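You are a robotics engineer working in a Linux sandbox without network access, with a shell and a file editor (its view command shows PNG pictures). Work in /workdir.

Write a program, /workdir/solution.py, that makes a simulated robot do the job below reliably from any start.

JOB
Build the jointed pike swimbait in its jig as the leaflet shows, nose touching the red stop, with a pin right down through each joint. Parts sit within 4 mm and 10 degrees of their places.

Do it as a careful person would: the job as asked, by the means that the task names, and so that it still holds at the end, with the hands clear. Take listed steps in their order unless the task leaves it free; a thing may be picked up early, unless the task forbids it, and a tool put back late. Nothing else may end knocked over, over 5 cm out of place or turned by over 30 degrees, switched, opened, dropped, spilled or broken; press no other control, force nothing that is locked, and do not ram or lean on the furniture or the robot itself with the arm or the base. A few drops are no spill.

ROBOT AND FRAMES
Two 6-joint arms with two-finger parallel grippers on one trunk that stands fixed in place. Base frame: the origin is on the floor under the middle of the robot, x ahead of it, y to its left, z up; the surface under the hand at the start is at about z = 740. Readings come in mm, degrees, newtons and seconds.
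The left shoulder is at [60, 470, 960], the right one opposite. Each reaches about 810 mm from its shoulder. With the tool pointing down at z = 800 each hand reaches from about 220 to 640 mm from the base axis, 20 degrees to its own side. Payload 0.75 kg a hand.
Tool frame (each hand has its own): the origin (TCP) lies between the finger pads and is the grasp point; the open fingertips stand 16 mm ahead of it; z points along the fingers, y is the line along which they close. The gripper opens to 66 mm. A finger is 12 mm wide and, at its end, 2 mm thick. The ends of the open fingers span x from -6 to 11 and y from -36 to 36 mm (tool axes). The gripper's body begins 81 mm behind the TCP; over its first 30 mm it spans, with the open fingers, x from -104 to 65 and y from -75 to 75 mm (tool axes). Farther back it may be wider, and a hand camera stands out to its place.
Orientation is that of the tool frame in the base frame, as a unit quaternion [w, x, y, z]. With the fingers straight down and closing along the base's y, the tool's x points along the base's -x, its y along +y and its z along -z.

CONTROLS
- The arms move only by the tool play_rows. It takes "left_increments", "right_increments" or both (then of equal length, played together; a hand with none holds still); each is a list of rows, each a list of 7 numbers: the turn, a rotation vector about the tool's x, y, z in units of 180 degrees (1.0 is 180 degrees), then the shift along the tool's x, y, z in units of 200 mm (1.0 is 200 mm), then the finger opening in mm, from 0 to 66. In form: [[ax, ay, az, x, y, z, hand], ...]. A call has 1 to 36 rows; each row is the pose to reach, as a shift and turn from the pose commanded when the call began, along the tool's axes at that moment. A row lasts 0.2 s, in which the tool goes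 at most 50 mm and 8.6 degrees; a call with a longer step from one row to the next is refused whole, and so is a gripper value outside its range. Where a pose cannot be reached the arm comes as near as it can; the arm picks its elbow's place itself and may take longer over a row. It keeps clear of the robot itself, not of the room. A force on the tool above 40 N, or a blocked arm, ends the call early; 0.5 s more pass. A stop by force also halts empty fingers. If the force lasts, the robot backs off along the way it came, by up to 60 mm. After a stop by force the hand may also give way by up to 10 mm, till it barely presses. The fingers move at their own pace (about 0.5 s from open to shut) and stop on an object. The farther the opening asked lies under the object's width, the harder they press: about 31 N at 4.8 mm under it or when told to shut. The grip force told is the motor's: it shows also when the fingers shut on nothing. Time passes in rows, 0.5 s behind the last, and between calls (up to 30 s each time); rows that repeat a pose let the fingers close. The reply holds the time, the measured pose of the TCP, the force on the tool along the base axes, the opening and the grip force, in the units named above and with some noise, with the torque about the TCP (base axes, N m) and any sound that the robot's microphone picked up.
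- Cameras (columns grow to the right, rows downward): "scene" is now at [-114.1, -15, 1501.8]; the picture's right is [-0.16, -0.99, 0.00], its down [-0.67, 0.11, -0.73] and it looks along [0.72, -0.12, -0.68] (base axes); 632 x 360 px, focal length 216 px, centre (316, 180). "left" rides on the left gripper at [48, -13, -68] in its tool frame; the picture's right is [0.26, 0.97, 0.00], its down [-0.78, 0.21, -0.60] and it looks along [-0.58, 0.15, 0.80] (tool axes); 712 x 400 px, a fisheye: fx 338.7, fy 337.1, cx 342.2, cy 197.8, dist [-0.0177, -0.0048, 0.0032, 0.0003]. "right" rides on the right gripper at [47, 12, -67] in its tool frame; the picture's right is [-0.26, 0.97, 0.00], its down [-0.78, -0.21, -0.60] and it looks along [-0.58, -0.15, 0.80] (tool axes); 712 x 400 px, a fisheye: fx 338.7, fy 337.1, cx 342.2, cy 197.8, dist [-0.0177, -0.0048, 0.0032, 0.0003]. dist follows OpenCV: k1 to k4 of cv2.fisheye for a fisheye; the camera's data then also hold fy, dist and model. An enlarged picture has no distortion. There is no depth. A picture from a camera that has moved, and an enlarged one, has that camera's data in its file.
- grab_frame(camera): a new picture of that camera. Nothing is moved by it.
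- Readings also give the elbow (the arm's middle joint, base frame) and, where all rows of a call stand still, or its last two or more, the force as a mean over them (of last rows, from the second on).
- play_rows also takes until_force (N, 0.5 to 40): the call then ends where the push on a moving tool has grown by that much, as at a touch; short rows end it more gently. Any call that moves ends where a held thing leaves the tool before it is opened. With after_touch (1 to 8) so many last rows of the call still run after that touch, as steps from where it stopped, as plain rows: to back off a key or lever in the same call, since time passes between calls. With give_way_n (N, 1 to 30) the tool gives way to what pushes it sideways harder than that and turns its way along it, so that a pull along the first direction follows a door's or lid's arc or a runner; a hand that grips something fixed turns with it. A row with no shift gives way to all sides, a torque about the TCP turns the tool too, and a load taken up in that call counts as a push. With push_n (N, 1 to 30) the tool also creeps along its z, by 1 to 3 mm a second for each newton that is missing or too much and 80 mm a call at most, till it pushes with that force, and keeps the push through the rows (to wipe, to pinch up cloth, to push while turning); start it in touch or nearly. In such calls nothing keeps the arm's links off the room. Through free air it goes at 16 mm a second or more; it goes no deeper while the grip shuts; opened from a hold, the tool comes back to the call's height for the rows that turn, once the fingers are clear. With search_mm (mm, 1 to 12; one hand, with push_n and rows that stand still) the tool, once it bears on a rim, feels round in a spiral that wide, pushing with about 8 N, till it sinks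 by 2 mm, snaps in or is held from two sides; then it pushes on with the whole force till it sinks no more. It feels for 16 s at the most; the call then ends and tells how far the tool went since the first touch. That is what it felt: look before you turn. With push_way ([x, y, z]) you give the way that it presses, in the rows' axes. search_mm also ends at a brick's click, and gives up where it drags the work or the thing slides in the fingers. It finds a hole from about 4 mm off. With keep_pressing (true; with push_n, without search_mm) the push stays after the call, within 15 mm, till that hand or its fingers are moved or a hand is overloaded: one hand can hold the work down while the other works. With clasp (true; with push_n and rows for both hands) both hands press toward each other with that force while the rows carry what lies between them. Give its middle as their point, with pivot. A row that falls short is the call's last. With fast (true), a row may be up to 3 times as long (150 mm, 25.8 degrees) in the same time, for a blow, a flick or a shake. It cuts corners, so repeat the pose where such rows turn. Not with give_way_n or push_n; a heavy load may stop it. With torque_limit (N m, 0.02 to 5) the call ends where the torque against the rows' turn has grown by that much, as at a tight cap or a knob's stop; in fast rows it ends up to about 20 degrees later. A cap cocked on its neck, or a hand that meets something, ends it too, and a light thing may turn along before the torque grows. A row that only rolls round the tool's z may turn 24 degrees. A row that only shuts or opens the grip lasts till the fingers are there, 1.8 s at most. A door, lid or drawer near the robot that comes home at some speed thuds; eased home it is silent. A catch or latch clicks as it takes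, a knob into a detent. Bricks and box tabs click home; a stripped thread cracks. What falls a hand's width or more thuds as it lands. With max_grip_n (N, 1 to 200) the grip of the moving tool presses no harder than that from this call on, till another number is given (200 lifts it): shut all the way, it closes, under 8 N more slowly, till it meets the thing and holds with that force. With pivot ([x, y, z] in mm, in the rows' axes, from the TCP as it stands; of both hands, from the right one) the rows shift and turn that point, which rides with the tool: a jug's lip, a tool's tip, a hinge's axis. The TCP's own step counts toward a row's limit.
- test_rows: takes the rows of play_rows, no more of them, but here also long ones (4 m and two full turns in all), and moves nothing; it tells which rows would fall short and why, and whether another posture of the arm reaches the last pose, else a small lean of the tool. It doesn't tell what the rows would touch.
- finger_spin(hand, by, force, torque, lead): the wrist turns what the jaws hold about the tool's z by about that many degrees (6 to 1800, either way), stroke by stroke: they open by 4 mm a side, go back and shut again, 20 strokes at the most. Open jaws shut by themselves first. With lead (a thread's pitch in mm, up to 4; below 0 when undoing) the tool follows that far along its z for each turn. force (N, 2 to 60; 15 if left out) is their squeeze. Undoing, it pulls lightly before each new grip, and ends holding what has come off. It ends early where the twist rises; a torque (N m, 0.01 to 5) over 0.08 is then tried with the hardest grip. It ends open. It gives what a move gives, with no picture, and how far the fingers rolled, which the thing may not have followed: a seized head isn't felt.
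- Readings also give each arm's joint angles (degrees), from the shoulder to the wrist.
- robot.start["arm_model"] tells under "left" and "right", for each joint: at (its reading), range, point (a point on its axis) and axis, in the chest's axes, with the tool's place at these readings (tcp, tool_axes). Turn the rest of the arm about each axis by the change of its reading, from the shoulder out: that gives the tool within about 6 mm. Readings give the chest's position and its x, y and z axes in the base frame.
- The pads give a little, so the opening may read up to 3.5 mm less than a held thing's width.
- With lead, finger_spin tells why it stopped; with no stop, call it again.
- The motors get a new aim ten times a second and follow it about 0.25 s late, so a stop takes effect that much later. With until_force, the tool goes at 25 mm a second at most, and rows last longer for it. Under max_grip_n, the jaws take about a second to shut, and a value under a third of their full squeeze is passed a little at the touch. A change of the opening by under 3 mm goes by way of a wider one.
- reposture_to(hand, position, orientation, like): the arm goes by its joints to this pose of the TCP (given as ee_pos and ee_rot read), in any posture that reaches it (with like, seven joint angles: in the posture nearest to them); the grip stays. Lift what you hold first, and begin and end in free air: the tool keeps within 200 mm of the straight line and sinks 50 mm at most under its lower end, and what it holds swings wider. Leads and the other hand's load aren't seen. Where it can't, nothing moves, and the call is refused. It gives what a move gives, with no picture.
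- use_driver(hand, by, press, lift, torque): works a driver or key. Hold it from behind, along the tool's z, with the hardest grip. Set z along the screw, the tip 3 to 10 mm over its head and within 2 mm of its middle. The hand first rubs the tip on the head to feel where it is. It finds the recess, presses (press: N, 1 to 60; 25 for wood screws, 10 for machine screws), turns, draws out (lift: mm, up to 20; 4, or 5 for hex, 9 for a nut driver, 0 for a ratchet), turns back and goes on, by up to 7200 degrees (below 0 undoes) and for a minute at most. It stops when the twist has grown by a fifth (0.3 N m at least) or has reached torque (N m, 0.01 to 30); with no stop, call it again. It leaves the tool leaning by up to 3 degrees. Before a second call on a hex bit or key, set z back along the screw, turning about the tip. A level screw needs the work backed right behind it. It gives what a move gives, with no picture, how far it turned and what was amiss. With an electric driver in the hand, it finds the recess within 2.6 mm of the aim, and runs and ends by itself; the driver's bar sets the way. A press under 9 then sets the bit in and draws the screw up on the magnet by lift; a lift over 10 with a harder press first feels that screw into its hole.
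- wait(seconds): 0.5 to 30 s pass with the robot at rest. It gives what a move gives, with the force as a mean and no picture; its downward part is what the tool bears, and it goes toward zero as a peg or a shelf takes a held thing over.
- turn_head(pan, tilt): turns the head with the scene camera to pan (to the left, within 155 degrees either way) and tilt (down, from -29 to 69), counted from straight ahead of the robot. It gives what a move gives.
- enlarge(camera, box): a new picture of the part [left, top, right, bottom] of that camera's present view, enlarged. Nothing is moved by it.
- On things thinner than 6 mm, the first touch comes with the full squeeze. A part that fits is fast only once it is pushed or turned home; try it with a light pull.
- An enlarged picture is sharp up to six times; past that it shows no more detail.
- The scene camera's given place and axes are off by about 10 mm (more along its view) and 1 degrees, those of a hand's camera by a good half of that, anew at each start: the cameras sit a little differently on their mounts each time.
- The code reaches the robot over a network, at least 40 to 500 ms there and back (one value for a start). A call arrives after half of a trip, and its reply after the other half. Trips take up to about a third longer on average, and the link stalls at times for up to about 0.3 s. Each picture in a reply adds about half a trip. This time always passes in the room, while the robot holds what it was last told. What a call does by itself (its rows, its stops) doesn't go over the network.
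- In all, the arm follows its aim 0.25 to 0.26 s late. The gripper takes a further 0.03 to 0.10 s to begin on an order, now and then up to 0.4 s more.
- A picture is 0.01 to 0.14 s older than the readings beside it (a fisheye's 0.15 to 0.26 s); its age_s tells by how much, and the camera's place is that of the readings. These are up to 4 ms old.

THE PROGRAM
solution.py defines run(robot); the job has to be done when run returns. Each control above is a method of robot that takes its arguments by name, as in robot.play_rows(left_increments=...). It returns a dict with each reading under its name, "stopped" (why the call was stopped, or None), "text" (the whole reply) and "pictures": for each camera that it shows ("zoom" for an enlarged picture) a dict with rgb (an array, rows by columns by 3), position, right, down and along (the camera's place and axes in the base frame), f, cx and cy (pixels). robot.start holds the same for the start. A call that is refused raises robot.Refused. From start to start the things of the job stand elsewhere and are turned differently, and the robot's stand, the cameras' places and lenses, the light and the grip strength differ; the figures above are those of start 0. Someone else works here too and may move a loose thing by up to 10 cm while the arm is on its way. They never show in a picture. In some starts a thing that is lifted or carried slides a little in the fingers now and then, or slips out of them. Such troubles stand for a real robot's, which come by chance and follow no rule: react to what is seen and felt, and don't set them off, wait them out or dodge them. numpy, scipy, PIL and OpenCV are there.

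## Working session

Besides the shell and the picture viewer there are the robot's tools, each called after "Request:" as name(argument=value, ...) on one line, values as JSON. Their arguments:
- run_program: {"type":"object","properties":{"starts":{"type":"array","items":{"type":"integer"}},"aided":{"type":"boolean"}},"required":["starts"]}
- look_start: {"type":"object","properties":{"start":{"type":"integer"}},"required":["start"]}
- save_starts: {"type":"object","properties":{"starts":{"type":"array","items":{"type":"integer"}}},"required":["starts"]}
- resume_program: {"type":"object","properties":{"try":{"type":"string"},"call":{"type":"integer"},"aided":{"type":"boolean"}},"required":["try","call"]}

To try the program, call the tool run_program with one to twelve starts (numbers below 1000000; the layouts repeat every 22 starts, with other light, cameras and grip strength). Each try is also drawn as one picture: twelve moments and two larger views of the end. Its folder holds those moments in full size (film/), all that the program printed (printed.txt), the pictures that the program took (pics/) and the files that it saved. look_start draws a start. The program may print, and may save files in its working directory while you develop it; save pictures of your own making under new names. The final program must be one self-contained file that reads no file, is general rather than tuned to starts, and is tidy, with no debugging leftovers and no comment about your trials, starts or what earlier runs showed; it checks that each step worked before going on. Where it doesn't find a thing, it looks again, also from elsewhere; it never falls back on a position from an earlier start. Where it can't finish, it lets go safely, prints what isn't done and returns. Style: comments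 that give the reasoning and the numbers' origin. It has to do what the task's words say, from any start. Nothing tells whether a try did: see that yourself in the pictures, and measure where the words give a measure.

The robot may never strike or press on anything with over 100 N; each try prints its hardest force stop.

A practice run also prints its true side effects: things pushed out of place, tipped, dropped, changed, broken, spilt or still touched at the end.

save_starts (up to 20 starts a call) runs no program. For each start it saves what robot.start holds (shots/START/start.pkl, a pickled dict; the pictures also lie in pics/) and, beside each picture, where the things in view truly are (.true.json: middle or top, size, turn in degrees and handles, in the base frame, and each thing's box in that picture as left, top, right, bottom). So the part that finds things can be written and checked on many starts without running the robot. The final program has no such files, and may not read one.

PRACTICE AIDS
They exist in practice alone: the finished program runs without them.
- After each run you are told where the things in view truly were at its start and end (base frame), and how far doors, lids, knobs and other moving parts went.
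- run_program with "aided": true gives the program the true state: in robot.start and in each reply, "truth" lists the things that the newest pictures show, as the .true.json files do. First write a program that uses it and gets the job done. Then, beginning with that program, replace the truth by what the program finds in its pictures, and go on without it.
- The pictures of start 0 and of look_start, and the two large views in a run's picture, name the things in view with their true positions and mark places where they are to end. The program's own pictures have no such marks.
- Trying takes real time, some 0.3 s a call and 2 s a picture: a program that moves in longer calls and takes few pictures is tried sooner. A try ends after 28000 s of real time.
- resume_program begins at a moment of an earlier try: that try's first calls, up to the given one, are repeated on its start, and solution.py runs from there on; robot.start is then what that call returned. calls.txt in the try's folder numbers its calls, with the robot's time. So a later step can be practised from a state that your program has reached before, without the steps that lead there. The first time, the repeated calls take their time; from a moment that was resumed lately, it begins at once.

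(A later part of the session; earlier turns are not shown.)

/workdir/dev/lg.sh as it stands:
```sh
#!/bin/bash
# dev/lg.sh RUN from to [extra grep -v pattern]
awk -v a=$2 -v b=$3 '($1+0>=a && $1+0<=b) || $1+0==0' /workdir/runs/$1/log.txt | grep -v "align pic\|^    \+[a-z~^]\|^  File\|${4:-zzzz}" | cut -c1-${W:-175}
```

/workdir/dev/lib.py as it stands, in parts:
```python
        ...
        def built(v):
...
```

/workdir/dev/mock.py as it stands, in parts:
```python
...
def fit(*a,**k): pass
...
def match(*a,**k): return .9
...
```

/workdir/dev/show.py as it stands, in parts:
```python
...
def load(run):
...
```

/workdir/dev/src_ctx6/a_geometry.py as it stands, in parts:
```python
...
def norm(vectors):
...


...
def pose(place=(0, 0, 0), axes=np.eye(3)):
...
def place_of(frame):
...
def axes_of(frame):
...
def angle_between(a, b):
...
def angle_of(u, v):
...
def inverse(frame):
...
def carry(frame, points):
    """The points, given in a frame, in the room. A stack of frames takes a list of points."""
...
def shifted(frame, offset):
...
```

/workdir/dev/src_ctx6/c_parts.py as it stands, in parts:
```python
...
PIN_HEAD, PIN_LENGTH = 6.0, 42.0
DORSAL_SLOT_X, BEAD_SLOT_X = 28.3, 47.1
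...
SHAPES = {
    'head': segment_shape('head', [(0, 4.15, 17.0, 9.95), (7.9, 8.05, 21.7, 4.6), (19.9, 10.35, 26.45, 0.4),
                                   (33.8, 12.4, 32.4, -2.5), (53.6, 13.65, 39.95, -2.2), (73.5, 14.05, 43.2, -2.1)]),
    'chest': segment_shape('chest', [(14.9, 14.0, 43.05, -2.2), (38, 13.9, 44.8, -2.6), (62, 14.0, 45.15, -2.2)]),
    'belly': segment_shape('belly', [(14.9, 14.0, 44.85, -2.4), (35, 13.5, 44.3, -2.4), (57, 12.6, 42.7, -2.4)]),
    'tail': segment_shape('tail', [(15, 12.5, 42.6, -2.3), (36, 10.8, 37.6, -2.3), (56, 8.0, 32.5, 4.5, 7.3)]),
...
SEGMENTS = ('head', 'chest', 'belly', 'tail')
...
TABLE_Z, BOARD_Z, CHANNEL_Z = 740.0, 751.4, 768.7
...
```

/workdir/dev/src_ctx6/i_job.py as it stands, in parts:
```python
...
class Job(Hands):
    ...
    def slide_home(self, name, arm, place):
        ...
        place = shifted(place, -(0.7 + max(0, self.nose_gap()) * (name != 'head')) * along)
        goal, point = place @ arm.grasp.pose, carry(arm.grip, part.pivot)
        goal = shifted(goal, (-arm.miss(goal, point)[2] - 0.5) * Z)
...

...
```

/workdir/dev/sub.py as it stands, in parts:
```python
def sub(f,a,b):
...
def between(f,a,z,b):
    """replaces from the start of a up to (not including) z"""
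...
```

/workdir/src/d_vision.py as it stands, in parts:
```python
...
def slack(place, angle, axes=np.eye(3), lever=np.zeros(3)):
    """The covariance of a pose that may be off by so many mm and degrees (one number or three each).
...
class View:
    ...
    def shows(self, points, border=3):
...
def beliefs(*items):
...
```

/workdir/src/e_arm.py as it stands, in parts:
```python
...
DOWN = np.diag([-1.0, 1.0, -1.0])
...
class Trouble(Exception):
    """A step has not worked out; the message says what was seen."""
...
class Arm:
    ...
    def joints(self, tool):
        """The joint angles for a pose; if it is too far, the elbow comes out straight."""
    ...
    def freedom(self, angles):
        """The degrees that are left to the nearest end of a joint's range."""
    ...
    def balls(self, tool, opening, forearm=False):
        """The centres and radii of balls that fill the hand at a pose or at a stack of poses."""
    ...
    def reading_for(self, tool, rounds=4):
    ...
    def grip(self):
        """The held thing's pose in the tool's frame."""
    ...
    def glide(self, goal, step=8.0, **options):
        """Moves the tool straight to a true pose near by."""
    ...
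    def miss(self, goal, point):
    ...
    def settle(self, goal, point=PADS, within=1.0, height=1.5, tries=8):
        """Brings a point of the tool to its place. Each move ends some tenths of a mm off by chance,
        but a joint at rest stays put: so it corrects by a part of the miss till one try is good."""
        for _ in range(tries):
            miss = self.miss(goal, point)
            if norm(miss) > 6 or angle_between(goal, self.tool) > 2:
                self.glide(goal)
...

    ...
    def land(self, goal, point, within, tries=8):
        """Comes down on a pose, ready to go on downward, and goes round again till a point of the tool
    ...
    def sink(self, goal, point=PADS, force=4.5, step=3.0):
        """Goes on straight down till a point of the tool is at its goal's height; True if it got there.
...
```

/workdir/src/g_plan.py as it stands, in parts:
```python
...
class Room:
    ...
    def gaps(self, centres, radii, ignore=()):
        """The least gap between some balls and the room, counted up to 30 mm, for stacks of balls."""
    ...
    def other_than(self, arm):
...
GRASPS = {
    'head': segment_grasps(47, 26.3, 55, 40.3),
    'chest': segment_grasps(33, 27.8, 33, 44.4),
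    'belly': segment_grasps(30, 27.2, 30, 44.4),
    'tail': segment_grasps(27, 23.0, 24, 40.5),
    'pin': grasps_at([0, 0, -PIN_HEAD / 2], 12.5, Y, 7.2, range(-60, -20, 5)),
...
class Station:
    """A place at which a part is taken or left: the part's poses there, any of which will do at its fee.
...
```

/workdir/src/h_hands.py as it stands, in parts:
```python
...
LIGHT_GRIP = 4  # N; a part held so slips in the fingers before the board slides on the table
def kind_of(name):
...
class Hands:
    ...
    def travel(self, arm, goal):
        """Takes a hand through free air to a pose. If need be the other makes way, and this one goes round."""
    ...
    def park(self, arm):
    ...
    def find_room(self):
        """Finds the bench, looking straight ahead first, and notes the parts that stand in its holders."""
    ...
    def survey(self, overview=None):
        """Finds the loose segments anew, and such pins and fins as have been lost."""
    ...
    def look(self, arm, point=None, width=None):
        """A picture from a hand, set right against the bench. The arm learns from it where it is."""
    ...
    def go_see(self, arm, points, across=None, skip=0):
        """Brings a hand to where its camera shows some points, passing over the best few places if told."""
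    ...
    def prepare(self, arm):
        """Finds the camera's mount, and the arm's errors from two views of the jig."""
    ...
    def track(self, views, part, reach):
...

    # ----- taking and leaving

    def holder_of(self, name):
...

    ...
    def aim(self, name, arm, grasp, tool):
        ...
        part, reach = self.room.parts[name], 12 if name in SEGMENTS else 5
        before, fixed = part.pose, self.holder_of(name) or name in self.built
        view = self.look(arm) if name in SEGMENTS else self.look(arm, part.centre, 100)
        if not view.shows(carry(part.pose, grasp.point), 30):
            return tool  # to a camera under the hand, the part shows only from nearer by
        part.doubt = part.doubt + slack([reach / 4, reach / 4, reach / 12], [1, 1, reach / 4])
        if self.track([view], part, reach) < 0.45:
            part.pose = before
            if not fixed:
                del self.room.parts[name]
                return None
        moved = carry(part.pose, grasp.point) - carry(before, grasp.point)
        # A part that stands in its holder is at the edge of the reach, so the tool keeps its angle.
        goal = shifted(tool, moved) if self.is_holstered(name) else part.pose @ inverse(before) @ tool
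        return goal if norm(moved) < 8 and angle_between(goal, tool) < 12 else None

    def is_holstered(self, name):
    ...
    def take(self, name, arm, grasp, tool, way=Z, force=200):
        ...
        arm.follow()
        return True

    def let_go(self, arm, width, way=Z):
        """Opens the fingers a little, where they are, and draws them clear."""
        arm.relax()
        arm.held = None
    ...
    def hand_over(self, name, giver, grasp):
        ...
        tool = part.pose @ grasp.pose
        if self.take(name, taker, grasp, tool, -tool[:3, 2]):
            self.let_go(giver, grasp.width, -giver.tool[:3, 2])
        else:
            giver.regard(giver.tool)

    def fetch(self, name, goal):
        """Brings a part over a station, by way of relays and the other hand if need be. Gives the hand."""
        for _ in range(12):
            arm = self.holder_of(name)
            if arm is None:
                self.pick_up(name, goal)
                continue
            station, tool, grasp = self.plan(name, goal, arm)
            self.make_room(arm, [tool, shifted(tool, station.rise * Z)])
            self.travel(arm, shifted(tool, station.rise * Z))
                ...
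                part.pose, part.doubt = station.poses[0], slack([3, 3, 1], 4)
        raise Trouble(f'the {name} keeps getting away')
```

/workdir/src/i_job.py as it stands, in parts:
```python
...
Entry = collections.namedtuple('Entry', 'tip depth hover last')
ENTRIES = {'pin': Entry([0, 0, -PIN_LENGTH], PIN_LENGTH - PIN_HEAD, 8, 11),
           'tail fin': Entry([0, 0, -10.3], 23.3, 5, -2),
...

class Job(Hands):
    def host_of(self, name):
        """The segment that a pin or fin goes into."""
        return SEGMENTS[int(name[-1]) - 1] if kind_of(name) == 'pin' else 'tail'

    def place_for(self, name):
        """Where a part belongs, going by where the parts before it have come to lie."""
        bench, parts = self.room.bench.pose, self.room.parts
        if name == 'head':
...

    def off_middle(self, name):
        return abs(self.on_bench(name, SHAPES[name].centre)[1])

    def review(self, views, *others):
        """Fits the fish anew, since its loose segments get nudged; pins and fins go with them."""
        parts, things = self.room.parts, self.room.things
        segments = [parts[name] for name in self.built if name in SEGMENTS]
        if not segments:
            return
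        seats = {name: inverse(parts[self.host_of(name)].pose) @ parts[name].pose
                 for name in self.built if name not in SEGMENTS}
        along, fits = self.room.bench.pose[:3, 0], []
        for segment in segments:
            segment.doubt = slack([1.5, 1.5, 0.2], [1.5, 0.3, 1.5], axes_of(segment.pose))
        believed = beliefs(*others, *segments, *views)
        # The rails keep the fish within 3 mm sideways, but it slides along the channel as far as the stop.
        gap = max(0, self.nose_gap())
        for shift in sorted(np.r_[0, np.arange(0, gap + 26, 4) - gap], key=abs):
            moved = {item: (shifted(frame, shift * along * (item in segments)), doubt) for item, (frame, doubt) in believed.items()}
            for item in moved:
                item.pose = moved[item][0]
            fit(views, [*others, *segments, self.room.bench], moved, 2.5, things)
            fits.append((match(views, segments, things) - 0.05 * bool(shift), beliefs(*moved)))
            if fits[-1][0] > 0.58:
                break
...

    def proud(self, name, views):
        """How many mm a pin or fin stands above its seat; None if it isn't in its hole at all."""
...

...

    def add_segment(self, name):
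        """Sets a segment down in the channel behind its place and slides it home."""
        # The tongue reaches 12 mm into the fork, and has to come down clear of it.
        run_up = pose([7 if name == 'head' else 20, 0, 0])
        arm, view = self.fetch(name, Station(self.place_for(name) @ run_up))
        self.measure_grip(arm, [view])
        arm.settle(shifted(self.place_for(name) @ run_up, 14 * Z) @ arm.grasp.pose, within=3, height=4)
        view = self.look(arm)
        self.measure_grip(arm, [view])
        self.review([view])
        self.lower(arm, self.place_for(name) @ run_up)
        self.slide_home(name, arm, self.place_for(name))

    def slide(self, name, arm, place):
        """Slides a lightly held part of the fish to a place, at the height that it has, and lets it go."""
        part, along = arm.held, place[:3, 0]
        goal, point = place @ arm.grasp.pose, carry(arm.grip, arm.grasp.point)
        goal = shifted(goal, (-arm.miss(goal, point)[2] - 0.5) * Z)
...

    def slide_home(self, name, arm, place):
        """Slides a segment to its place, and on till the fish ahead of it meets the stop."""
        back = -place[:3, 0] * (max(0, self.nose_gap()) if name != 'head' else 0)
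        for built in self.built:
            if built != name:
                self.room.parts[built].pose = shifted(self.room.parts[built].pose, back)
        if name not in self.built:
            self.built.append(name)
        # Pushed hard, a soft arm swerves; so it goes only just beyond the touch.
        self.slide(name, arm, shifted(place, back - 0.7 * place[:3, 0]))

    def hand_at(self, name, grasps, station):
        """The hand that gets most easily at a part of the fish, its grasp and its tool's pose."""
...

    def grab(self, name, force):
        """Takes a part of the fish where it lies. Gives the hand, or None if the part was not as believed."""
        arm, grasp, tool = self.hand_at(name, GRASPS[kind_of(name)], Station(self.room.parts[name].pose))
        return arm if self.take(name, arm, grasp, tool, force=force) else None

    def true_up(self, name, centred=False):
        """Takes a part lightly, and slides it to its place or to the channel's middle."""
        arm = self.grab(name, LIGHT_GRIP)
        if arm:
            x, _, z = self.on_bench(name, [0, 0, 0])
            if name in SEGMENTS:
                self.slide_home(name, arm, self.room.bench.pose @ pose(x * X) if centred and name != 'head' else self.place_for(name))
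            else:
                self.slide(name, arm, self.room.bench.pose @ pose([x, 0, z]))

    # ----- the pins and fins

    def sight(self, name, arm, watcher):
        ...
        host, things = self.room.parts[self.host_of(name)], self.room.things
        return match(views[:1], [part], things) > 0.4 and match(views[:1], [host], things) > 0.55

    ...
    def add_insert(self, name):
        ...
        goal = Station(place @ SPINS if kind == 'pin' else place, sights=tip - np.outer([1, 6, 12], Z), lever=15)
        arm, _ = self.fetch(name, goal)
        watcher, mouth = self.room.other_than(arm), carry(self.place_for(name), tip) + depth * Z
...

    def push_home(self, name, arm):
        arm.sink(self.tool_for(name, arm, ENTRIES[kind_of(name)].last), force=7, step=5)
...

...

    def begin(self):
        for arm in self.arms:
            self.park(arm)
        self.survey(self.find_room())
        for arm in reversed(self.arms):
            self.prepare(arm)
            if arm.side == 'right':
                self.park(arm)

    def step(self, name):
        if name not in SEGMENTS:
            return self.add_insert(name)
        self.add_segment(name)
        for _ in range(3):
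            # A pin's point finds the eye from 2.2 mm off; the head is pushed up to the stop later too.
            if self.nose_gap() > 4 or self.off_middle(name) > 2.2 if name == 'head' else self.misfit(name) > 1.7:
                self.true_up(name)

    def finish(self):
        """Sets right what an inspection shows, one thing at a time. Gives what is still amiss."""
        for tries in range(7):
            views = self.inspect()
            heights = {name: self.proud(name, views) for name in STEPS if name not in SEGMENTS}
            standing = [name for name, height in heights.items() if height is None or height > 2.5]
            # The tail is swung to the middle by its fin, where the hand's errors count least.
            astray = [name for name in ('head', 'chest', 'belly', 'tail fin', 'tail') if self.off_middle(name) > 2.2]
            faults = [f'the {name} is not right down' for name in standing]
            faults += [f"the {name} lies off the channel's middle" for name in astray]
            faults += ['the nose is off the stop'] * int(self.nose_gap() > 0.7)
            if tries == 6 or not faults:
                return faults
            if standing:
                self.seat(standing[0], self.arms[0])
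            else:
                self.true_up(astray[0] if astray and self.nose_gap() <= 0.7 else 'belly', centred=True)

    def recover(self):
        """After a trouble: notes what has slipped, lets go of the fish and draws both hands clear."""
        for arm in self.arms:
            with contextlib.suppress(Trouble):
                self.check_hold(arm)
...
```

```bash
cd /workdir && W=170 dev/lg.sh 028_start55 137 168 "glide\|TRUTH" | tail -14; W=200 dev/lg.sh 028_start55 424 530 "glide\|PROUD\|settle\|sink\|fingers\|travel\|track\|HOME" | cut -c1-200; grep -h "grip" runs/028*/log.txt | awk '{n=split($0,a,"\\[|\\]"); split(a[4],v," "); m=0; for(i=1;i<=3;i++){x=v[i]<0?-v[i]:v[i]; if(x>m)m=x}; r=v[5]<0?-v[5]:v[5]; if((m>3.5||r>7) && $4!="pin") print}' | cut -c1-130
```

```text
 139  212.2 track belly pics [41] 0.61 [ 315.  -105.7  -29.8] r[   1.    -0.3 -167.9] moved [-1.  -0.5 -0.9 -0.9 -0.6 -0.3]
 140  214.1 settle r True 1 miss [ 0.3 -0.4  0.4] F[0.2 0.9 2.3] w43.0 g0
 141  214.1 track belly pics [42] 0.70 [ 314.7 -105.4  -29.1] r[   0.9    1.2 -168.1] moved [ 0.1  0.2  0.7  0.2 -1.  -0.2]
 142  215.7 settle r True 1 miss [ 0.6 -0.5 -0.4] F[-0.5  0.3  1.3] w43.0 g0
 144  217.8 sink r True 2 miss [ 0.8 -1.   0.2] F[-0.1 -2.5  3.1] w43.0 g0
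 145  219.1 fingers r F[ 0.  -0.8  4.3] w25.6 g33
 148  228.3 travel r [172.3  -2.1  82. ] r[   0.  -149.7   -0. ] miss [-1.9  0.9  0.8] q [ 41.  55.  47.  28.  62. 123.] F[ 0.7  0.3 -0.2] w25.9 g33
 149  228.3 grip belly pics [43] 0.43 moved (tool axes) [-1.1  0.3  6.8  2.8 49.9  2.5]
 157  253.9 settle r False 8 miss [ 73.4 -56.2  -3.4] F[ 4.6  4.6 -2. ] w25.9 g33
 158  253.9 grip belly pics [44] 0.69 moved (tool axes) [-0.5 -0.6  3.2 -2.9 -7.1 -0.4]
 158  253.9 review [44] 0.00 [40.  -1.9 22.2] [95.8 -2.4 23.2] nose 3.2
 166  277.6 settle r False 8 miss [ 62.6 -49.7   3.3] F[-2.5 -2.3  0.8] w25.9 g33
 167  278.5 TROUBLE the right arm was stopped (out of reach)
 168  280.6 === CHECKPOINT belly real 564 cpu 31
 424  681.0 review [94] 0.79 [36.9 -2.3 21.8] [95.6 -0.3 22.9] [145.   -1.5  22.9] [191.2  -1.2  22. ] nose 0.1
 424  681.0 === CHECKPOINT finish
 432  688.6 review [96, 97, 99, 100] 0.71 [38.3 -1.8 21.8] [95.9 -0.9 23. ] [145.1  -1.3  22.9] [191.2  -1.   21.7] nose 1.5
 432  688.6 TRUTH head [39. -1. 21.] y3 t0; chest seg [97. -1. 22.] y1 t0; belly seg [146.  -1.  22.] y1 t0; tail segm [191.  -1.  21.] y-3 t1; tail fin [239.  -3.  24.] y-4 t6; dorsal fi [194.  -1.  
 432  688.6 TRUE_UP belly {'centred': True}
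 432  688.6 take belly left at [30.  0. 22.] tilt 30 camera up
 449  721.6 review [103] 0.65 [37.8 -0.7 21.8] [95.1 -0.8 23. ] [144.   -0.1  22.6] [190.1  -1.   21.7] nose 1.0
 457  730.2 review [105, 106, 108, 109] 0.72 [38.1 -1.6 21.8] [95.4 -1.3 22.8] [144.   -0.4  22.9] [190.1  -1.2  21.6] nose 1.3
 457  730.2 TRUTH head [39. -1. 21.] y3 t0; chest seg [97. -1. 22.] y0 t0; belly seg [145.   0.  22.] y1 t0; tail segm [191.  -1.  21.] y-1 t0; tail fin [238.  -3.  25.] y-3 t5; dorsal fi [193.  -1.  
 457  730.2 TRUE_UP belly {'centred': True}
 457  730.2 take belly left at [30.  0. 22.] tilt 30 camera up
 473  757.7 review [112] 0.65 [37.6 -0.7 21.8] [94.9 -0.8 22.8] [143.5  -1.5  22.6] [189.7  -1.   21.6] nose 0.8
 481  766.1 review [114, 115, 117, 118] 0.71 [37.9 -1.5 21.8] [95.2 -1.2 22.8] [143.6  -1.6  22.7] [189.7  -1.2  21.5] nose 1.1
 481  766.1 TRUTH head [39. -1. 21.] y3 t0; chest seg [97. -1. 22.] y0 t0; belly seg [145.  -2.  22.] y2 t0; tail segm [191.  -1.  21.] y-1 t0; tail fin [238.  -2.  25.] y-2 t5; dorsal fi [192.  -1.  
 481  766.1 TRUE_UP belly {'centred': True}
 481  766.1 take belly left at [30.  0. 22.] tilt 30 camera up
 496  792.2 review [121] 0.64 [38.4 -0.8 21.8] [94.1 -0.6 22.8] [142.    0.9  22.5] [188.2  -0.6  21.5] nose 1.6
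 504  800.6 review [123, 124, 126, 127] 0.72 [38.3 -1.6 21.9] [94.3 -1.  22.8] [142.    0.5  22.8] [188.2  -0.7  21.5] nose 1.5
 504  800.6 TRUTH head [39. -1. 21.] y3 t0; chest seg [95. -1. 22.] y1 t0; belly seg [142.   1.  22.] y2 t0; tail segm [188.  -1.  21.] y-2 t0; tail fin [236.  -2.  25.] y-2 t5; dorsal fi [190.  -1.  
 504  800.6 TRUE_UP belly {'centred': True}
 504  800.6 take belly left at [30.  0. 22.] tilt 30 camera up
 519  827.6 review [130] 0.64 [37.2 -1.1 21.8] [92.7 -1.6 22.8] [140.9  -1.   22.6] [187.1  -0.7  21.5] nose 0.4
 527  836.0 review [132, 133, 135, 136] 0.71 [37.3 -1.8 22. ] [92.9 -2.  22.8] [140.8  -1.4  22.9] [187.   -0.8  21.5] nose 0.4
 527  836.0 TRUTH head [38. -2. 21.] y1 t0; chest seg [94. -2. 22.] y1 t0; belly seg [141.  -1.  22.] y2 t0; tail segm [187.  -1.  21.] y-1 t1; tail fin [234.  -2.  24.] y-1 t5; dorsal fi [189.  -1.  
 529  851.0 === CHECKPOINT end
 529  851.0 TRUTH head [38. -2. 21.] y1 t0; chest seg [94. -2. 22.] y1 t0; belly seg [141.  -1.  22.] y2 t0; tail segm [187.  -1.  21.] y-1 t1; tail fin [234.  -2.  24.] y-1 t5; dorsal fi [189.  -1.  
 529  851.0 real 1462 s, 137 pictures
  36   75.1 grip head pics [13] 0.82 moved (tool axes) [ 4.1 -0.2  3.6 -0.4 -1.4  0.2]
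  33   68.3 grip head pics [12] 0.83 moved (tool axes) [ 1.6 -0.1 -4.2 -1.9  2.6  0.3]
 352  525.3 grip tail fin pics [72, 73] 0.50 moved (tool axes) [-5.8  0.1 -2.  -1.1 -1.2 -1.1]
  98  156.0 grip chest pics [21] 0.71 moved (tool axes) [-0.2  0.5 -3.7  0.8  2.  -1.8]
 149  228.3 grip belly pics [43] 0.43 moved (tool axes) [-1.1  0.3  6.8  2.8 49.9  2.5]
 158  253.9 grip belly pics [44] 0.69 moved (tool axes) [-0.5 -0.6  3.2 -2.9 -7.1 -0.4]
 366  588.7 grip tail fin pics [81, 82] 0.69 moved (tool axes) [ 1.1  0.2  3.8  0.7  4.1 -1.8]
  86  150.8 grip chest pics [20] 0.51 moved (tool axes) [ 2.3  1.   9.  -7.  -4.4 -1. ]
  88  153.2 grip chest pics [21] 0.70 moved (tool axes) [ -4.6  -0.6   5.4   4.1 -15.5   1.3]
```

```bash
cd /workdir && python3 -c "
import json
d=json.load(open('shots/0/pics/000_scene.true.json')); print({k:(v if k!='things' else '') for k,v in d.items()}); print([t for t in d['things'] if 'jig' in t['name'] or 'head' in t['name']])"; W=150 dev/lg.sh 028_start56 330 402 "glide\|TRUTH\|sink r True\|grip" | head -30; W=150 dev/lg.sh 028_start49 443 482 "PROUD\|TRUTH" | head -44
```

```text
{'time_s': 0.0, 'things': ''}
[{'name': 'pike head', 'centre': [379.0, 300.0, 761.0], 'size': [74.0, 27.0, 42.0], 'yaw': -109.0, 'tilt': 0, 'foot_top_z': [740.0, 782.0], 'box': [210, 244, 231, 254]}, {'name': 'swimbait jig', 'centre': [485.0, 47.0, 771.0], 'size': [285.0, 70.0, 40.0], 'yaw': -90.0, 'tilt': 0, 'foot_top_z': [751.0, 791.0], 'box': [249, 206, 318, 229]}]
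 330  540.6 SIGHT tail fin True [78, 79] tip [-0.3  3.1  3.6] axis [-0.9 -6.8] host [159.8  -0.9   0.1] r[0.6 0.  0.1] ['0.55', '0.73', '0.74', '0.74'
 338  561.4 land r True 8 miss [0.1 0.4 0.5] F[1.7 1.6 1.4] w3.0 g33
 340  561.4 SIGHT tail fin True [80, 81] tip [0.5 0.5 4.9] axis [-0.  -1.6] host [159.9  -1.    0.1] r[0.6 0.1 0. ] ['0.57', '0.63', '0.76', '0.67']
 344  568.6 sink r False 4 miss [-0.6  0.6  4.2] F[-0.5 -1.6  4.8] w3.0 g33
 351  581.9 land r True 7 miss [-0.3  0.6 -0.9] F[-2.6 -1.8  1.5] w3.0 g33
 353  581.9 SIGHT tail fin True [82, 83] tip [ 0.8 -0.5  4.9] axis [ 0.5 -1.1] host [159.   -0.8   0.1] r[0.7 0.2 0.4] ['0.58', '0.60', '0.77', '0.75'
 357  589.0 sink r False 4 miss [-0.5  0.1  4.7] F[-1.7 -2.7  4.9] w3.0 g32
 360  594.2 land r True 3 miss [-0.5  0.2 -0.7] F[ 1.3 -0.3  1.5] w3.0 g33
 362  594.2 SIGHT tail fin True [84, 85] tip [ 0.5 -0.   4.3] axis [ 0.4 -0.9] host [158.3  -0.4   0.2] r[1.3 0.2 0.6] ['0.58', '0.60', '0.77', '0.67'
 365  600.2 sink r False 3 miss [0.3 0.1 4.9] F[-1.4 -1.2  4.9] w3.0 g32
 371  612.5 land r True 6 miss [-0.5  0.2  0.3] F[1.1 0.8 1.4] w3.0 g34
 373  612.5 SIGHT tail fin True [86, 87] tip [-0.2 -0.2  5. ] axis [ 0.6 -1.4] host [158.   -0.4   0.2] r[1.3 0.3 0.8] ['0.57', '0.60', '0.78', '0.69'
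 377  619.3 sink r False 4 miss [0.2 0.8 5.1] F[-0.4 -1.6  4.8] w3.0 g33
 379  623.4 land r True 2 miss [-0.3  0.4  0.7] F[1.  0.4 1.7] w3.0 g33
 381  623.4 SIGHT tail fin True [88, 89] tip [-0.4 -1.1  6. ] axis [ 0.5 -1.3] host [157.8  -0.    0.2] r[1.4 0.3 1.1] ['0.58', '0.60', '0.79', '0.71'
 383  629.9 land r True 2 miss [-0.6 -0.1  0.4] F[1.  0.9 1.5] w3.0 g33
 385  629.9 SIGHT tail fin True [90, 91] tip [-0.5 -1.   5.9] axis [ 0.8 -1.2] host [157.6  -0.    0.2] r[1.4 0.3 1.1] ['0.58', '0.62', '0.77', '0.71'
 387  636.4 land r True 2 miss [-0.2  0.2  0.3] F[0.6 1.4 1.8] w3.0 g32
 389  636.4 SIGHT tail fin True [92, 93] tip [-0.2  0.   5.1] axis [ 0.6 -2.4] host [157.5  -0.1   0.2] r[1.3 0.3 1.2] ['0.59', '0.62', '0.77', '0.78'
 400  651.2 fingers r F[ 3.2  2.3 -0.1] w20.1 g0
 402  652.9 review [94] 0.84 [36.7 -0.6 21.8] [92.1 -1.7 23. ] [141.5  -2.6  23.4] [186.2  -0.   21.5] nose -0.1
 402  652.9 PROUD tail fin 1.4 [94] 0.72 [205.5  -1.8  23.9] r[2.4 3.5 1.9]
 402  652.9 === CHECKPOINT dorsal fin real 1132 cpu 72
 402  652.9 take dorsal fin right at [ 4.  0. 10.] tilt 46 camera down
 443  655.3 review [89, 90, 92, 93] 0.70 [37.2 -1.6 21.9] [93.1 -0.4 23. ] [141.2   1.3  23.1] [187.7   0.3  21.5] nose 0.4
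 443  655.3 TRUE_UP tail fin {'centred': True}
 443  655.3 take tail fin right at [45.  0. 13.] tilt 21 camera up
 444  667.0 travel r [259.   -3.9  99.3] r[  -5.2 -159.3   -0.8] miss [0.5 1.9 0.9] q [ 37.  42.  66.  17.  61. 126.] F[-2.7 -2.5 -0.1] w65.7 g0
 445  667.0 track tail fin pics [94] 0.79 [207.9  -0.4  22.4] r[ 0.5  0.5 -2.9] moved [ 0.6 -0.2  0.  -0.1 -0.6  0.8]
 446  669.0    glide r miss [-0.9 -0.7 -0.2] F[0.6 0.7 1.9] w19.6 g0 
 446  669.0 settle r True 1 miss [-0.9 -0.7 -0.2] F[0.6 0.7 1.9] w19.6 g0
 447  669.0 track tail fin pics [95] 0.76 [208.3  -0.3  22.1] r[ 0.3 -0.1 -2.8] moved [ 0.1 -0.4  0.  -0.6  0.2  0.1]
 448  670.7    glide r miss [ 0.5 -0.   0.2] F[ 0.7 -0.8  2.1] w19.6 g0 
 448  670.7 settle r True 1 miss [ 0.5 -0.   0.2] F[ 0.7 -0.8  2.1] w19.6 g0
 450  672.8 sink r True 2 miss [-0.5 -0.8  0.5] F[1.  0.6 1.7] w19.6 g0
 451  674.9 fingers r F[2.7 0.6 2.2] w3.7 g5
 455  678.7 fingers r F[-1.9 -1.8  0.6] w19.7 g0
 456  680.3    glide r miss [-0.3 -1.6 -1.2] F[ 0.  -0.5 -2.3] w19.7 g0 
 457  680.3 track tail pics [96] 0.49 [158.3   2.8   0.5] r[0.8 0.7 0.7] moved [ 2.6  1.1 -0.   0.1 -0.5  3.5]
 457  680.3 review [96] 0.48 [37.2 -1.6 21.9] [93.1 -0.4 23. ] [141.2   1.3  23.1] [186.7   2.9  21.5] nose 0.4
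 457  680.3 HOME tail fin misfit 0.0 [ 0.3 -2.1  0.6] r[0.5 0.5 1.1] [62.  -0.8  0.6] r[0.3 0.2 0.9] [112.7   1.3   0.8] r[0.2 0.1 0.2] [158.4   3.1  
 465  688.2 review [98, 99, 101, 102] 0.68 [37.3 -1.4 21.8] [93.1 -0.5 23. ] [141.    1.3  23.1] [186.6   2.3  21.4] nose 0.5
 466  688.2 review [103] 0.83 [37.3 -1.4 21.8] [93.1 -0.5 23. ] [141.2   1.3  23.1] [186.6   2.1  21.5] nose 0.5
 466  688.2 take tail fin right at [45.  0. 13.] tilt 18 camera up
 467  699.3 travel r [257.7   0.8 100.3] r[  -0.3 -162.    -3.2] miss [-0.3  2.2  0.9] q [ 38.  43.  63.  13.  64. 126.] F[-4.7 -2.5  0.4] w66.0 g0
 468  699.3 track tail fin pics [104] 0.77 [206.4   3.1  24.9] r[ 1.1  2.7 -2. ] moved [ 0.2 -0.2  0.  -0.3  1.1 -1.5]
 469  701.2    glide r miss [ 0.1 -0.9  0.3] F[0.1 0.6 2.9] w19.7 g0 
 469  701.2 settle r True 1 miss [ 0.1 -0.9  0.3] F[0.1 0.6 2.9] w19.7 g0
 470  701.2 track tail fin pics [105] 0.76 [207.6   3.2  25.3] r[ 1.   2.8 -2.2] moved [ 0.  -1.1  0.3  0.1  0.1 -0.2]
 471  703.0    glide r miss [-0.3 -0.3  0.2] F[0.6 0.7 0.6] w19.7 g0 
 471  703.0 settle r True 1 miss [-0.3 -0.3  0.2] F[0.6 0.7 0.6] w19.7 g0
 473  705.1 sink r True 2 miss [-0.1 -0.7 -0.8] F[1.2 0.8 1.3] w19.7 g0
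 474  706.1 fingers r F[1.3 1.2 2. ] w2.6 g33
 476  708.2 sink r False 2 miss [ 1.5 -1.3  2.1] F[-7.4 -6.   8.2] w2.6 g33
 478  710.3 fingers r F[ 1.6  2.3 -1.2] w19.8 g0
 479  712.0    glide r miss [ 1.3 -1.1 -0.6] F[ 1.3 -0.6 -1.9] w19.8 g0 
 482  715.3 review [107] 0.83 [37.3 -1.4 21.8] [93.4 -0.6 23. ] [141.2   1.4  23.1] [186.2   2.4  21.6] nose 0.5
```

```bash
cd /workdir && cat > /tmp/e5.py <<'EOF'
exec(open('/workdir/dev/sub.py').read())
f='src/i_job.py'
sub(f,"PIN_LENGTH - PIN_HEAD, 8, 11),","PIN_LENGTH - PIN_HEAD, 8, 13),")
sub(f,'''

class Job(Hands):''','''# Where the parts lie along the channel when the joints' play of up to 3 mm is pushed shut.
CLOSED_UP = {'head': 0.0, 'chest': 61.9, 'belly': 112.3, 'tail': 157.8, 'tail fin': 157.8 + BEAD_SLOT_X}


class Job(Hands):''')
between(f,'''    def off_middle(self''','''    def review(''','''    def stray(self, name):
        """How many mm a part's middle lies off its place in the straight fish: along, and sideways."""
        centre = SHAPES[name].centre
        return (self.on_bench(name, centre) - centre)[:2] - [CLOSED_UP[name], 0]

    @contextlib.contextmanager
    def moving_segments(self):
        """While the segments' believed poses change, pins and fins go with them."""
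        parts = self.room.parts
        seats = {name: inverse(parts[self.host_of(name)].pose) @ parts[name].pose
                 for name in self.built if name not in SEGMENTS}
        yield [parts[name] for name in self.built if name in SEGMENTS]
        for name, seat in seats.items():
            parts[name].pose = parts[self.host_of(name)].pose @ seat

''')
between(f,'''    def review(self''','''    def proud(''','''    def review(self, views, *others):
        """Fits the fish anew, since its loose segments get nudged."""
        if not self.built:
            return
        along, things, gap, fits = self.room.bench.pose[:3, 0], self.room.things, max(0, self.nose_gap()), []
        with self.moving_segments() as segments:
            for segment in segments:
                segment.doubt = slack([1.5, 1.5, 0.2], [1.5, 0.3, 1.5], axes_of(segment.pose))
            believed = beliefs(*others, *segments, *views)
            # The rails keep the fish within 3 mm sideways, but it slides along the channel as far as the stop.
            for shift in sorted(np.r_[0, np.arange(0, gap + 26, 4) - gap], key=abs):
                for item, (frame, doubt) in believed.items():
                    item.pose, item.doubt = shifted(frame, shift * along * (item in segments)), doubt
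                fit(views, [*others, *segments, self.room.bench], beliefs(*believed), 2.5, things)
                fits.append((match(views, segments, things) - 0.05 * bool(shift), beliefs(*believed)))
                if fits[-1][0] > 0.58:
                    break
            for item, (frame, doubt) in max(fits, key=lambda found: found[0])[1].items():
                item.pose, item.doubt = frame, doubt

''')
between(f,'''    def add_segment(self''','''    def slide(self''','''    def add_segment(self, name):
        """Sets a segment down in the channel behind its place and slides it home."""
        # The tongue reaches 12 mm into the fork, and has to come down clear of it.
        run_up = pose([7 if name == 'head' else 20, 0, 0])
        arm = self.fetch(name, Station(self.place_for(name) @ run_up))
        arm.settle(shifted(self.place_for(name) @ run_up, 14 * Z) @ arm.grasp.pose, within=3, height=4)
        view = self.look(arm)
        if self.holds_as_planned(arm, [view]):
            self.review([view])
            self.lower(arm, self.place_for(name) @ run_up)
            self.built.append(name)
            self.slide_home(name, arm, self.place_for(name))

''')
sub(f,"goal, point = place @ arm.grasp.pose, carry(arm.grip, arm.grasp.point)","goal, point = place @ arm.grasp.pose, carry(arm.grip, part.pivot)")
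between(f,'''    def slide_home(self''','''    def hand_at(''','''    def slide_home(self, name, arm, place):
        """Slides a segment along a line through its place, till the fish ahead of it is closed up to the stop."""
        bench = self.room.bench.pose
        with self.moving_segments() as segments:
            for ahead, segment in zip(SEGMENTS[:SEGMENTS.index(name)], segments):
                segment.pose = shifted(segment.pose, -max(0, self.stray(ahead)[0]) * bench[:3, 0])
        # Pushed hard, a soft arm swerves; so it goes only just beyond the touch.
        self.slide(name, arm, shifted(place, (CLOSED_UP[name] - 0.7 - carry(inverse(bench), place_of(place))[0]) * bench[:3, 0]))

''')
between(f,'''    def grab(self''','''    # ----- the pins and fins''','''    def grab(self, name, force):
        """Takes a part of the fish where it lies. Gives the hand, or None if the part was not as believed."""
        station = Station(self.room.parts[name].pose, lever=np.inf if name in SEGMENTS else 15)
        arm, grasp, tool = self.hand_at(name, GRASPS[name], station)
        return arm if self.take(name, arm, grasp, tool, force=force) else None

    def true_up(self, name, centred=False):
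        """Takes a part lightly, and slides it to its place at the joint or in the channel's middle."""
        arm, bench = self.grab(name, LIGHT_GRIP), self.room.bench.pose
        if arm and name in SEGMENTS:
            self.slide_home(name, arm, bench if centred else self.place_for(name))
        elif arm:
            self.slide(name, arm, bench @ pose(self.on_bench(name, [0, 0, 0]) * [1, 0, 1]))

''')
sub(f,"match(views[:1], [part], things) > 0.4 and","match(views[:1], [part], things) > 0.45 and")
between(f,'''        arm, _ = self.fetch(name, goal)''','''    def push_home(''','''        arm = self.fetch(name, goal)
        watcher, mouth, planned = self.room.other_than(arm), carry(self.place_for(name), tip) + depth * Z, arm.grip
        arm.land(self.tool_for(name, arm, depth + hover + 4), carry(arm.grip, tip), 0, tries=1)
        for skip in (0, 4, 15):
            self.go_see(watcher, mouth + np.outer([5, 25, 50], Z), np.cross(Z, arm.tool[:3, 1]), skip)
            if self.sight(name, arm, watcher):
                break
        else:
            raise Trouble(f"the {name} and its hole can't be made out")
        for _ in range(12):
            if angle_of(planned[:3, 2], arm.grip[:3, 2]) > 10:
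                return arm.glide(shifted(arm.tool, 30 * Z))  # it has swung in the fingers: plan anew
            arm.land(self.tool_for(name, arm, depth + hover), carry(arm.grip, tip), 0.8)
            if self.sight(name, arm, watcher) and norm(self.tip_of(name)[:2]) < 1.0 and self.enter(name, arm, watcher):
                self.built.append(name)
                self.push_home(name, arm)
                return self.seat(name, watcher)
        raise Trouble(f"the {name} doesn't find its hole")

    def enter(self, name, arm, watcher):
        """Lets the part down into the mouth of its hole; True if it is in."""
        tip, depth, *_ = ENTRIES[kind_of(name)]
        # Under load the hand gives way by up to 3 mm unread, so by the readings it takes more to be in.
        if arm.sink(self.tool_for(name, arm, depth - 7), carry(arm.grip, tip)):
            return True
        return self.sight(name, arm, watcher) and self.tip_of(name)[2] < -1.5 and norm(self.tip_of(name)[:2]) < 1.5

''')
between(f,'''    def begin(self):''','',
'''    def begin(self):
        self.room = None
        for arm in self.arms:
            self.park(arm)
        self.survey(self.find_room())
        for arm in reversed(self.arms):
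            self.prepare(arm)
            if arm.side == 'right':
                self.park(arm)
        self.is_ready = True

    def step(self, name):
        if name in SEGMENTS:
            return self.add_segment(name)
        if kind_of(name) == 'pin' and not self.holder_of(name):
            # A pin's point finds the eye from 2.2 mm off.
            behind = SEGMENTS[int(name[-1])]
            for _ in range(3):
                if self.misfit(behind) > 1.7:
                    self.true_up(behind)
        self.add_insert(name)

    def finish(self):
        """Inspects the fish and sets one thing right; self.faults tells what the inspection showed."""
        views = self.inspect()
        heights = {name: self.proud(name, views) for name in STEPS if name not in SEGMENTS}
        standing = [name for name, height in heights.items() if height is None or height > 2.5]
        # The job allows 4 mm, and these measures are good to about 1 mm.
        astray = [name for name in CLOSED_UP if norm(self.stray(name)) > 2.6]
        self.faults = [f'the {name} is not right down' for name in standing]
        self.faults += [f'the {name} lies {norm(self.stray(name)):.0f} mm off its place' for name in astray]
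        self.faults += ['the nose is off the stop'] * int(self.nose_gap() > 0.8)
        self.corrections += 1
        if not self.faults or self.corrections > 8:
            self.is_over = True
        elif standing:
            self.seat(standing[0], self.arms[0])
        elif self.nose_gap() > 0.8 or self.stray('belly')[0] > 1.5:
            self.true_up('belly', centred=True)  # pushed from farther back, the tail swings out
        elif astray[0] in ('tail', 'tail fin'):
            # The tail is swung to the middle by its fin, where the hand's errors count least.
            sideways = abs(self.stray('tail fin')[1]) > max(1.5, self.stray('tail')[0])
            self.true_up('tail fin' if sideways else 'tail', centred=True)
        else:
            self.true_up(astray[0], centred=True)

    def recover(self):
        """After a trouble: notes what has slipped, lets go of the fish and draws both hands clear."""
        for arm in self.arms if self.room else ():
            with contextlib.suppress(*self.troubles):
                self.check_hold(arm)
            with contextlib.suppress(*self.troubles):
                if arm.held in self.anchors or arm.held is None and arm.width < 10:
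                    self.let_go(arm, arm.width)
                elif self.room.gaps(*arm.balls(arm.tool, arm.width), [arm.held]) < 25 or arm.held and arm.held.centre[2] < 880:
                    arm.glide(shifted(arm.tool, 50 * Z))

    def work(self):
        """Does the next thing that is to be done, till all is done or one thing has failed too often."""
        tries = collections.Counter()
        while not self.is_over:
            name = next((name for name in STEPS if name not in self.built), 'finish') if self.is_ready else 'begin'
            tries[name] += 1
            if tries[name] > (14 if name == 'finish' else 8):
                break
            try:
                self.begin() if name == 'begin' else self.finish() if name == 'finish' else self.step(name)
            except self.troubles as trouble:
                print(f'{name}: {trouble}')
                self.recover()
        for arm in self.arms:
            with contextlib.suppress(*self.troubles):
                if arm.held:
                    self.put_down(arm)
            with contextlib.suppress(*self.troubles):
                self.park(arm)
        faults = [f'the {name} is not in' for name in STEPS if name not in self.built] or self.faults
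        print('Not done: ' + '; '.join(faults) + '.' if faults else 'The swimbait is built.')


def run(robot):
    Job(robot).work()
''')
sub(f,'''class Job(Hands):
''','''class Job(Hands):
    def __init__(self, robot):
        super().__init__(robot)
        self.troubles = (Trouble, robot.Refused)
        self.is_ready = self.is_over = False
        self.faults, self.corrections = ['the fish has not been inspected'], 0

''')
f='src/h_hands.py'
sub(f,'''    # ----- taking and leaving
''','''    def holds_as_planned(self, arm, views):
        """Measures the grip. False if the part has swung so far that its way has to be planned anew."""
        planned = arm.grip
        self.measure_grip(arm, views)
        return angle_between(planned, arm.grip) < 10

    # ----- taking and leaving
''')
between(f,'''        before, fixed = part.pose''','''        moved = carry(''','''        before, giver = part.pose, self.holder_of(name)
        view = self.look(arm) if name in SEGMENTS else self.look(arm, part.centre, 100)
        if not view.shows(carry(part.pose, grasp.point), 30):
            return tool  # to a camera under the hand, the part shows only from nearer by
        if giver:
            self.measure_grip(giver, [view, self.look(giver, part.centre, 100)])
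        else:
            if not self.is_holstered(name):
                part.doubt = part.doubt + slack([reach / 4, reach / 4, reach / 12], [1, 1, reach / 4])
            if self.track([view], part, reach) < 0.45:
                part.pose = before
                if name not in self.built:
                    del self.room.parts[name]
                    return None
''')
between(f,'''        if self.take(name, taker, grasp, tool, -tool[:3, 2]):''','''    def fetch(''','''        if self.take(name, taker, grasp, tool, -tool[:3, 2]):
            self.let_go(giver, giver.grasp.width, -giver.tool[:3, 2])

    def put_down(self, arm):
        """Lays a part that can't be used on the table, before the board."""
        spot = max(([350, y, TABLE_Z + 30] for y in arm.outward * np.arange(60, 420, 40)),
                   key=lambda spot: self.room.gaps(np.array([spot]), 20, [arm.held]))
        tool = pose(np.array(spot) + 70 * Z, DOWN)
        self.travel(arm, tool)
        for _ in range(2):
            arm.sink(shifted(tool, -90 * Z), step=5)
        self.let_go(arm, arm.width)

''')
between(f,'''            view = self.look(arm)
            if station is goal:''','''        raise Trouble(f'the {name} keeps''','''            view = self.look(arm)
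            # A hand's own camera sees small parts end on; they are measured later, with both cameras.
            if name in SEGMENTS and not self.holds_as_planned(arm, [view]):
                continue
            if station is goal:
                return arm
            if station.rise == 0:
                self.hand_over(name, arm, grasp)
            else:
                part = arm.held
                self.lower(arm, station.poses[0])
                self.let_go(arm, arm.grasp.width)
                part.pose, part.doubt = station.poses[0], slack([3, 3, 1], 4)
''')
sub('src/e_arm.py','''            else:
                return True
        return False

    def across_play''','''            else:
                return
        if norm(self.miss(goal, point)) > 6:
            raise Trouble(f'the {self.side} hand stays {norm(self.miss(goal, point)):.0f} mm off its goal')

    def across_play''')
sub('src/e_arm.py','''        but a joint at rest stays put: so it corrects by a part of the miss till one try is good."""
''','''        but a joint at rest stays put: so it corrects by a part of the miss till one try is good."""
        if self.freedom(self.joints(self.reading_for(goal))) < -4:
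            raise Trouble(f'the {self.side} arm does not reach')
''')
EOF
python3 /tmp/e5.py && python3 dev/build.py dbg.py && FIX=1 python3 dev/mock.py 0 4 6 && grep -h "TROUBLE\|Error" /tmp/mock/{0,4,6}/log.txt | head
```

```text
2269 lines
The swimbait is built.
start 0 built 9 calls 434 sim 601 cpu 13
The swimbait is built.
start 4 built 9 calls 424 sim 565 cpu 12
The swimbait is built.
start 6 built 9 calls 446 sim 615 cpu 19
```

```bash
cd /workdir && cat > /tmp/e6.py <<'EOF'
exec(open('/workdir/dev/sub.py').read())
sub('src/i_job.py',"if arm.held in self.anchors or arm.held is None and arm.width < 10:","if arm.held in (*self.anchors, self.room.other_than(arm).held) if arm.held else arm.width < 10:")
EOF
python3 /tmp/e6.py && python3 dev/build.py dbg.py && python3 dev/mock.py 8
```

```text
2269 lines
The swimbait is built.
start 8 built 9 calls 346 sim 482 cpu 20
```

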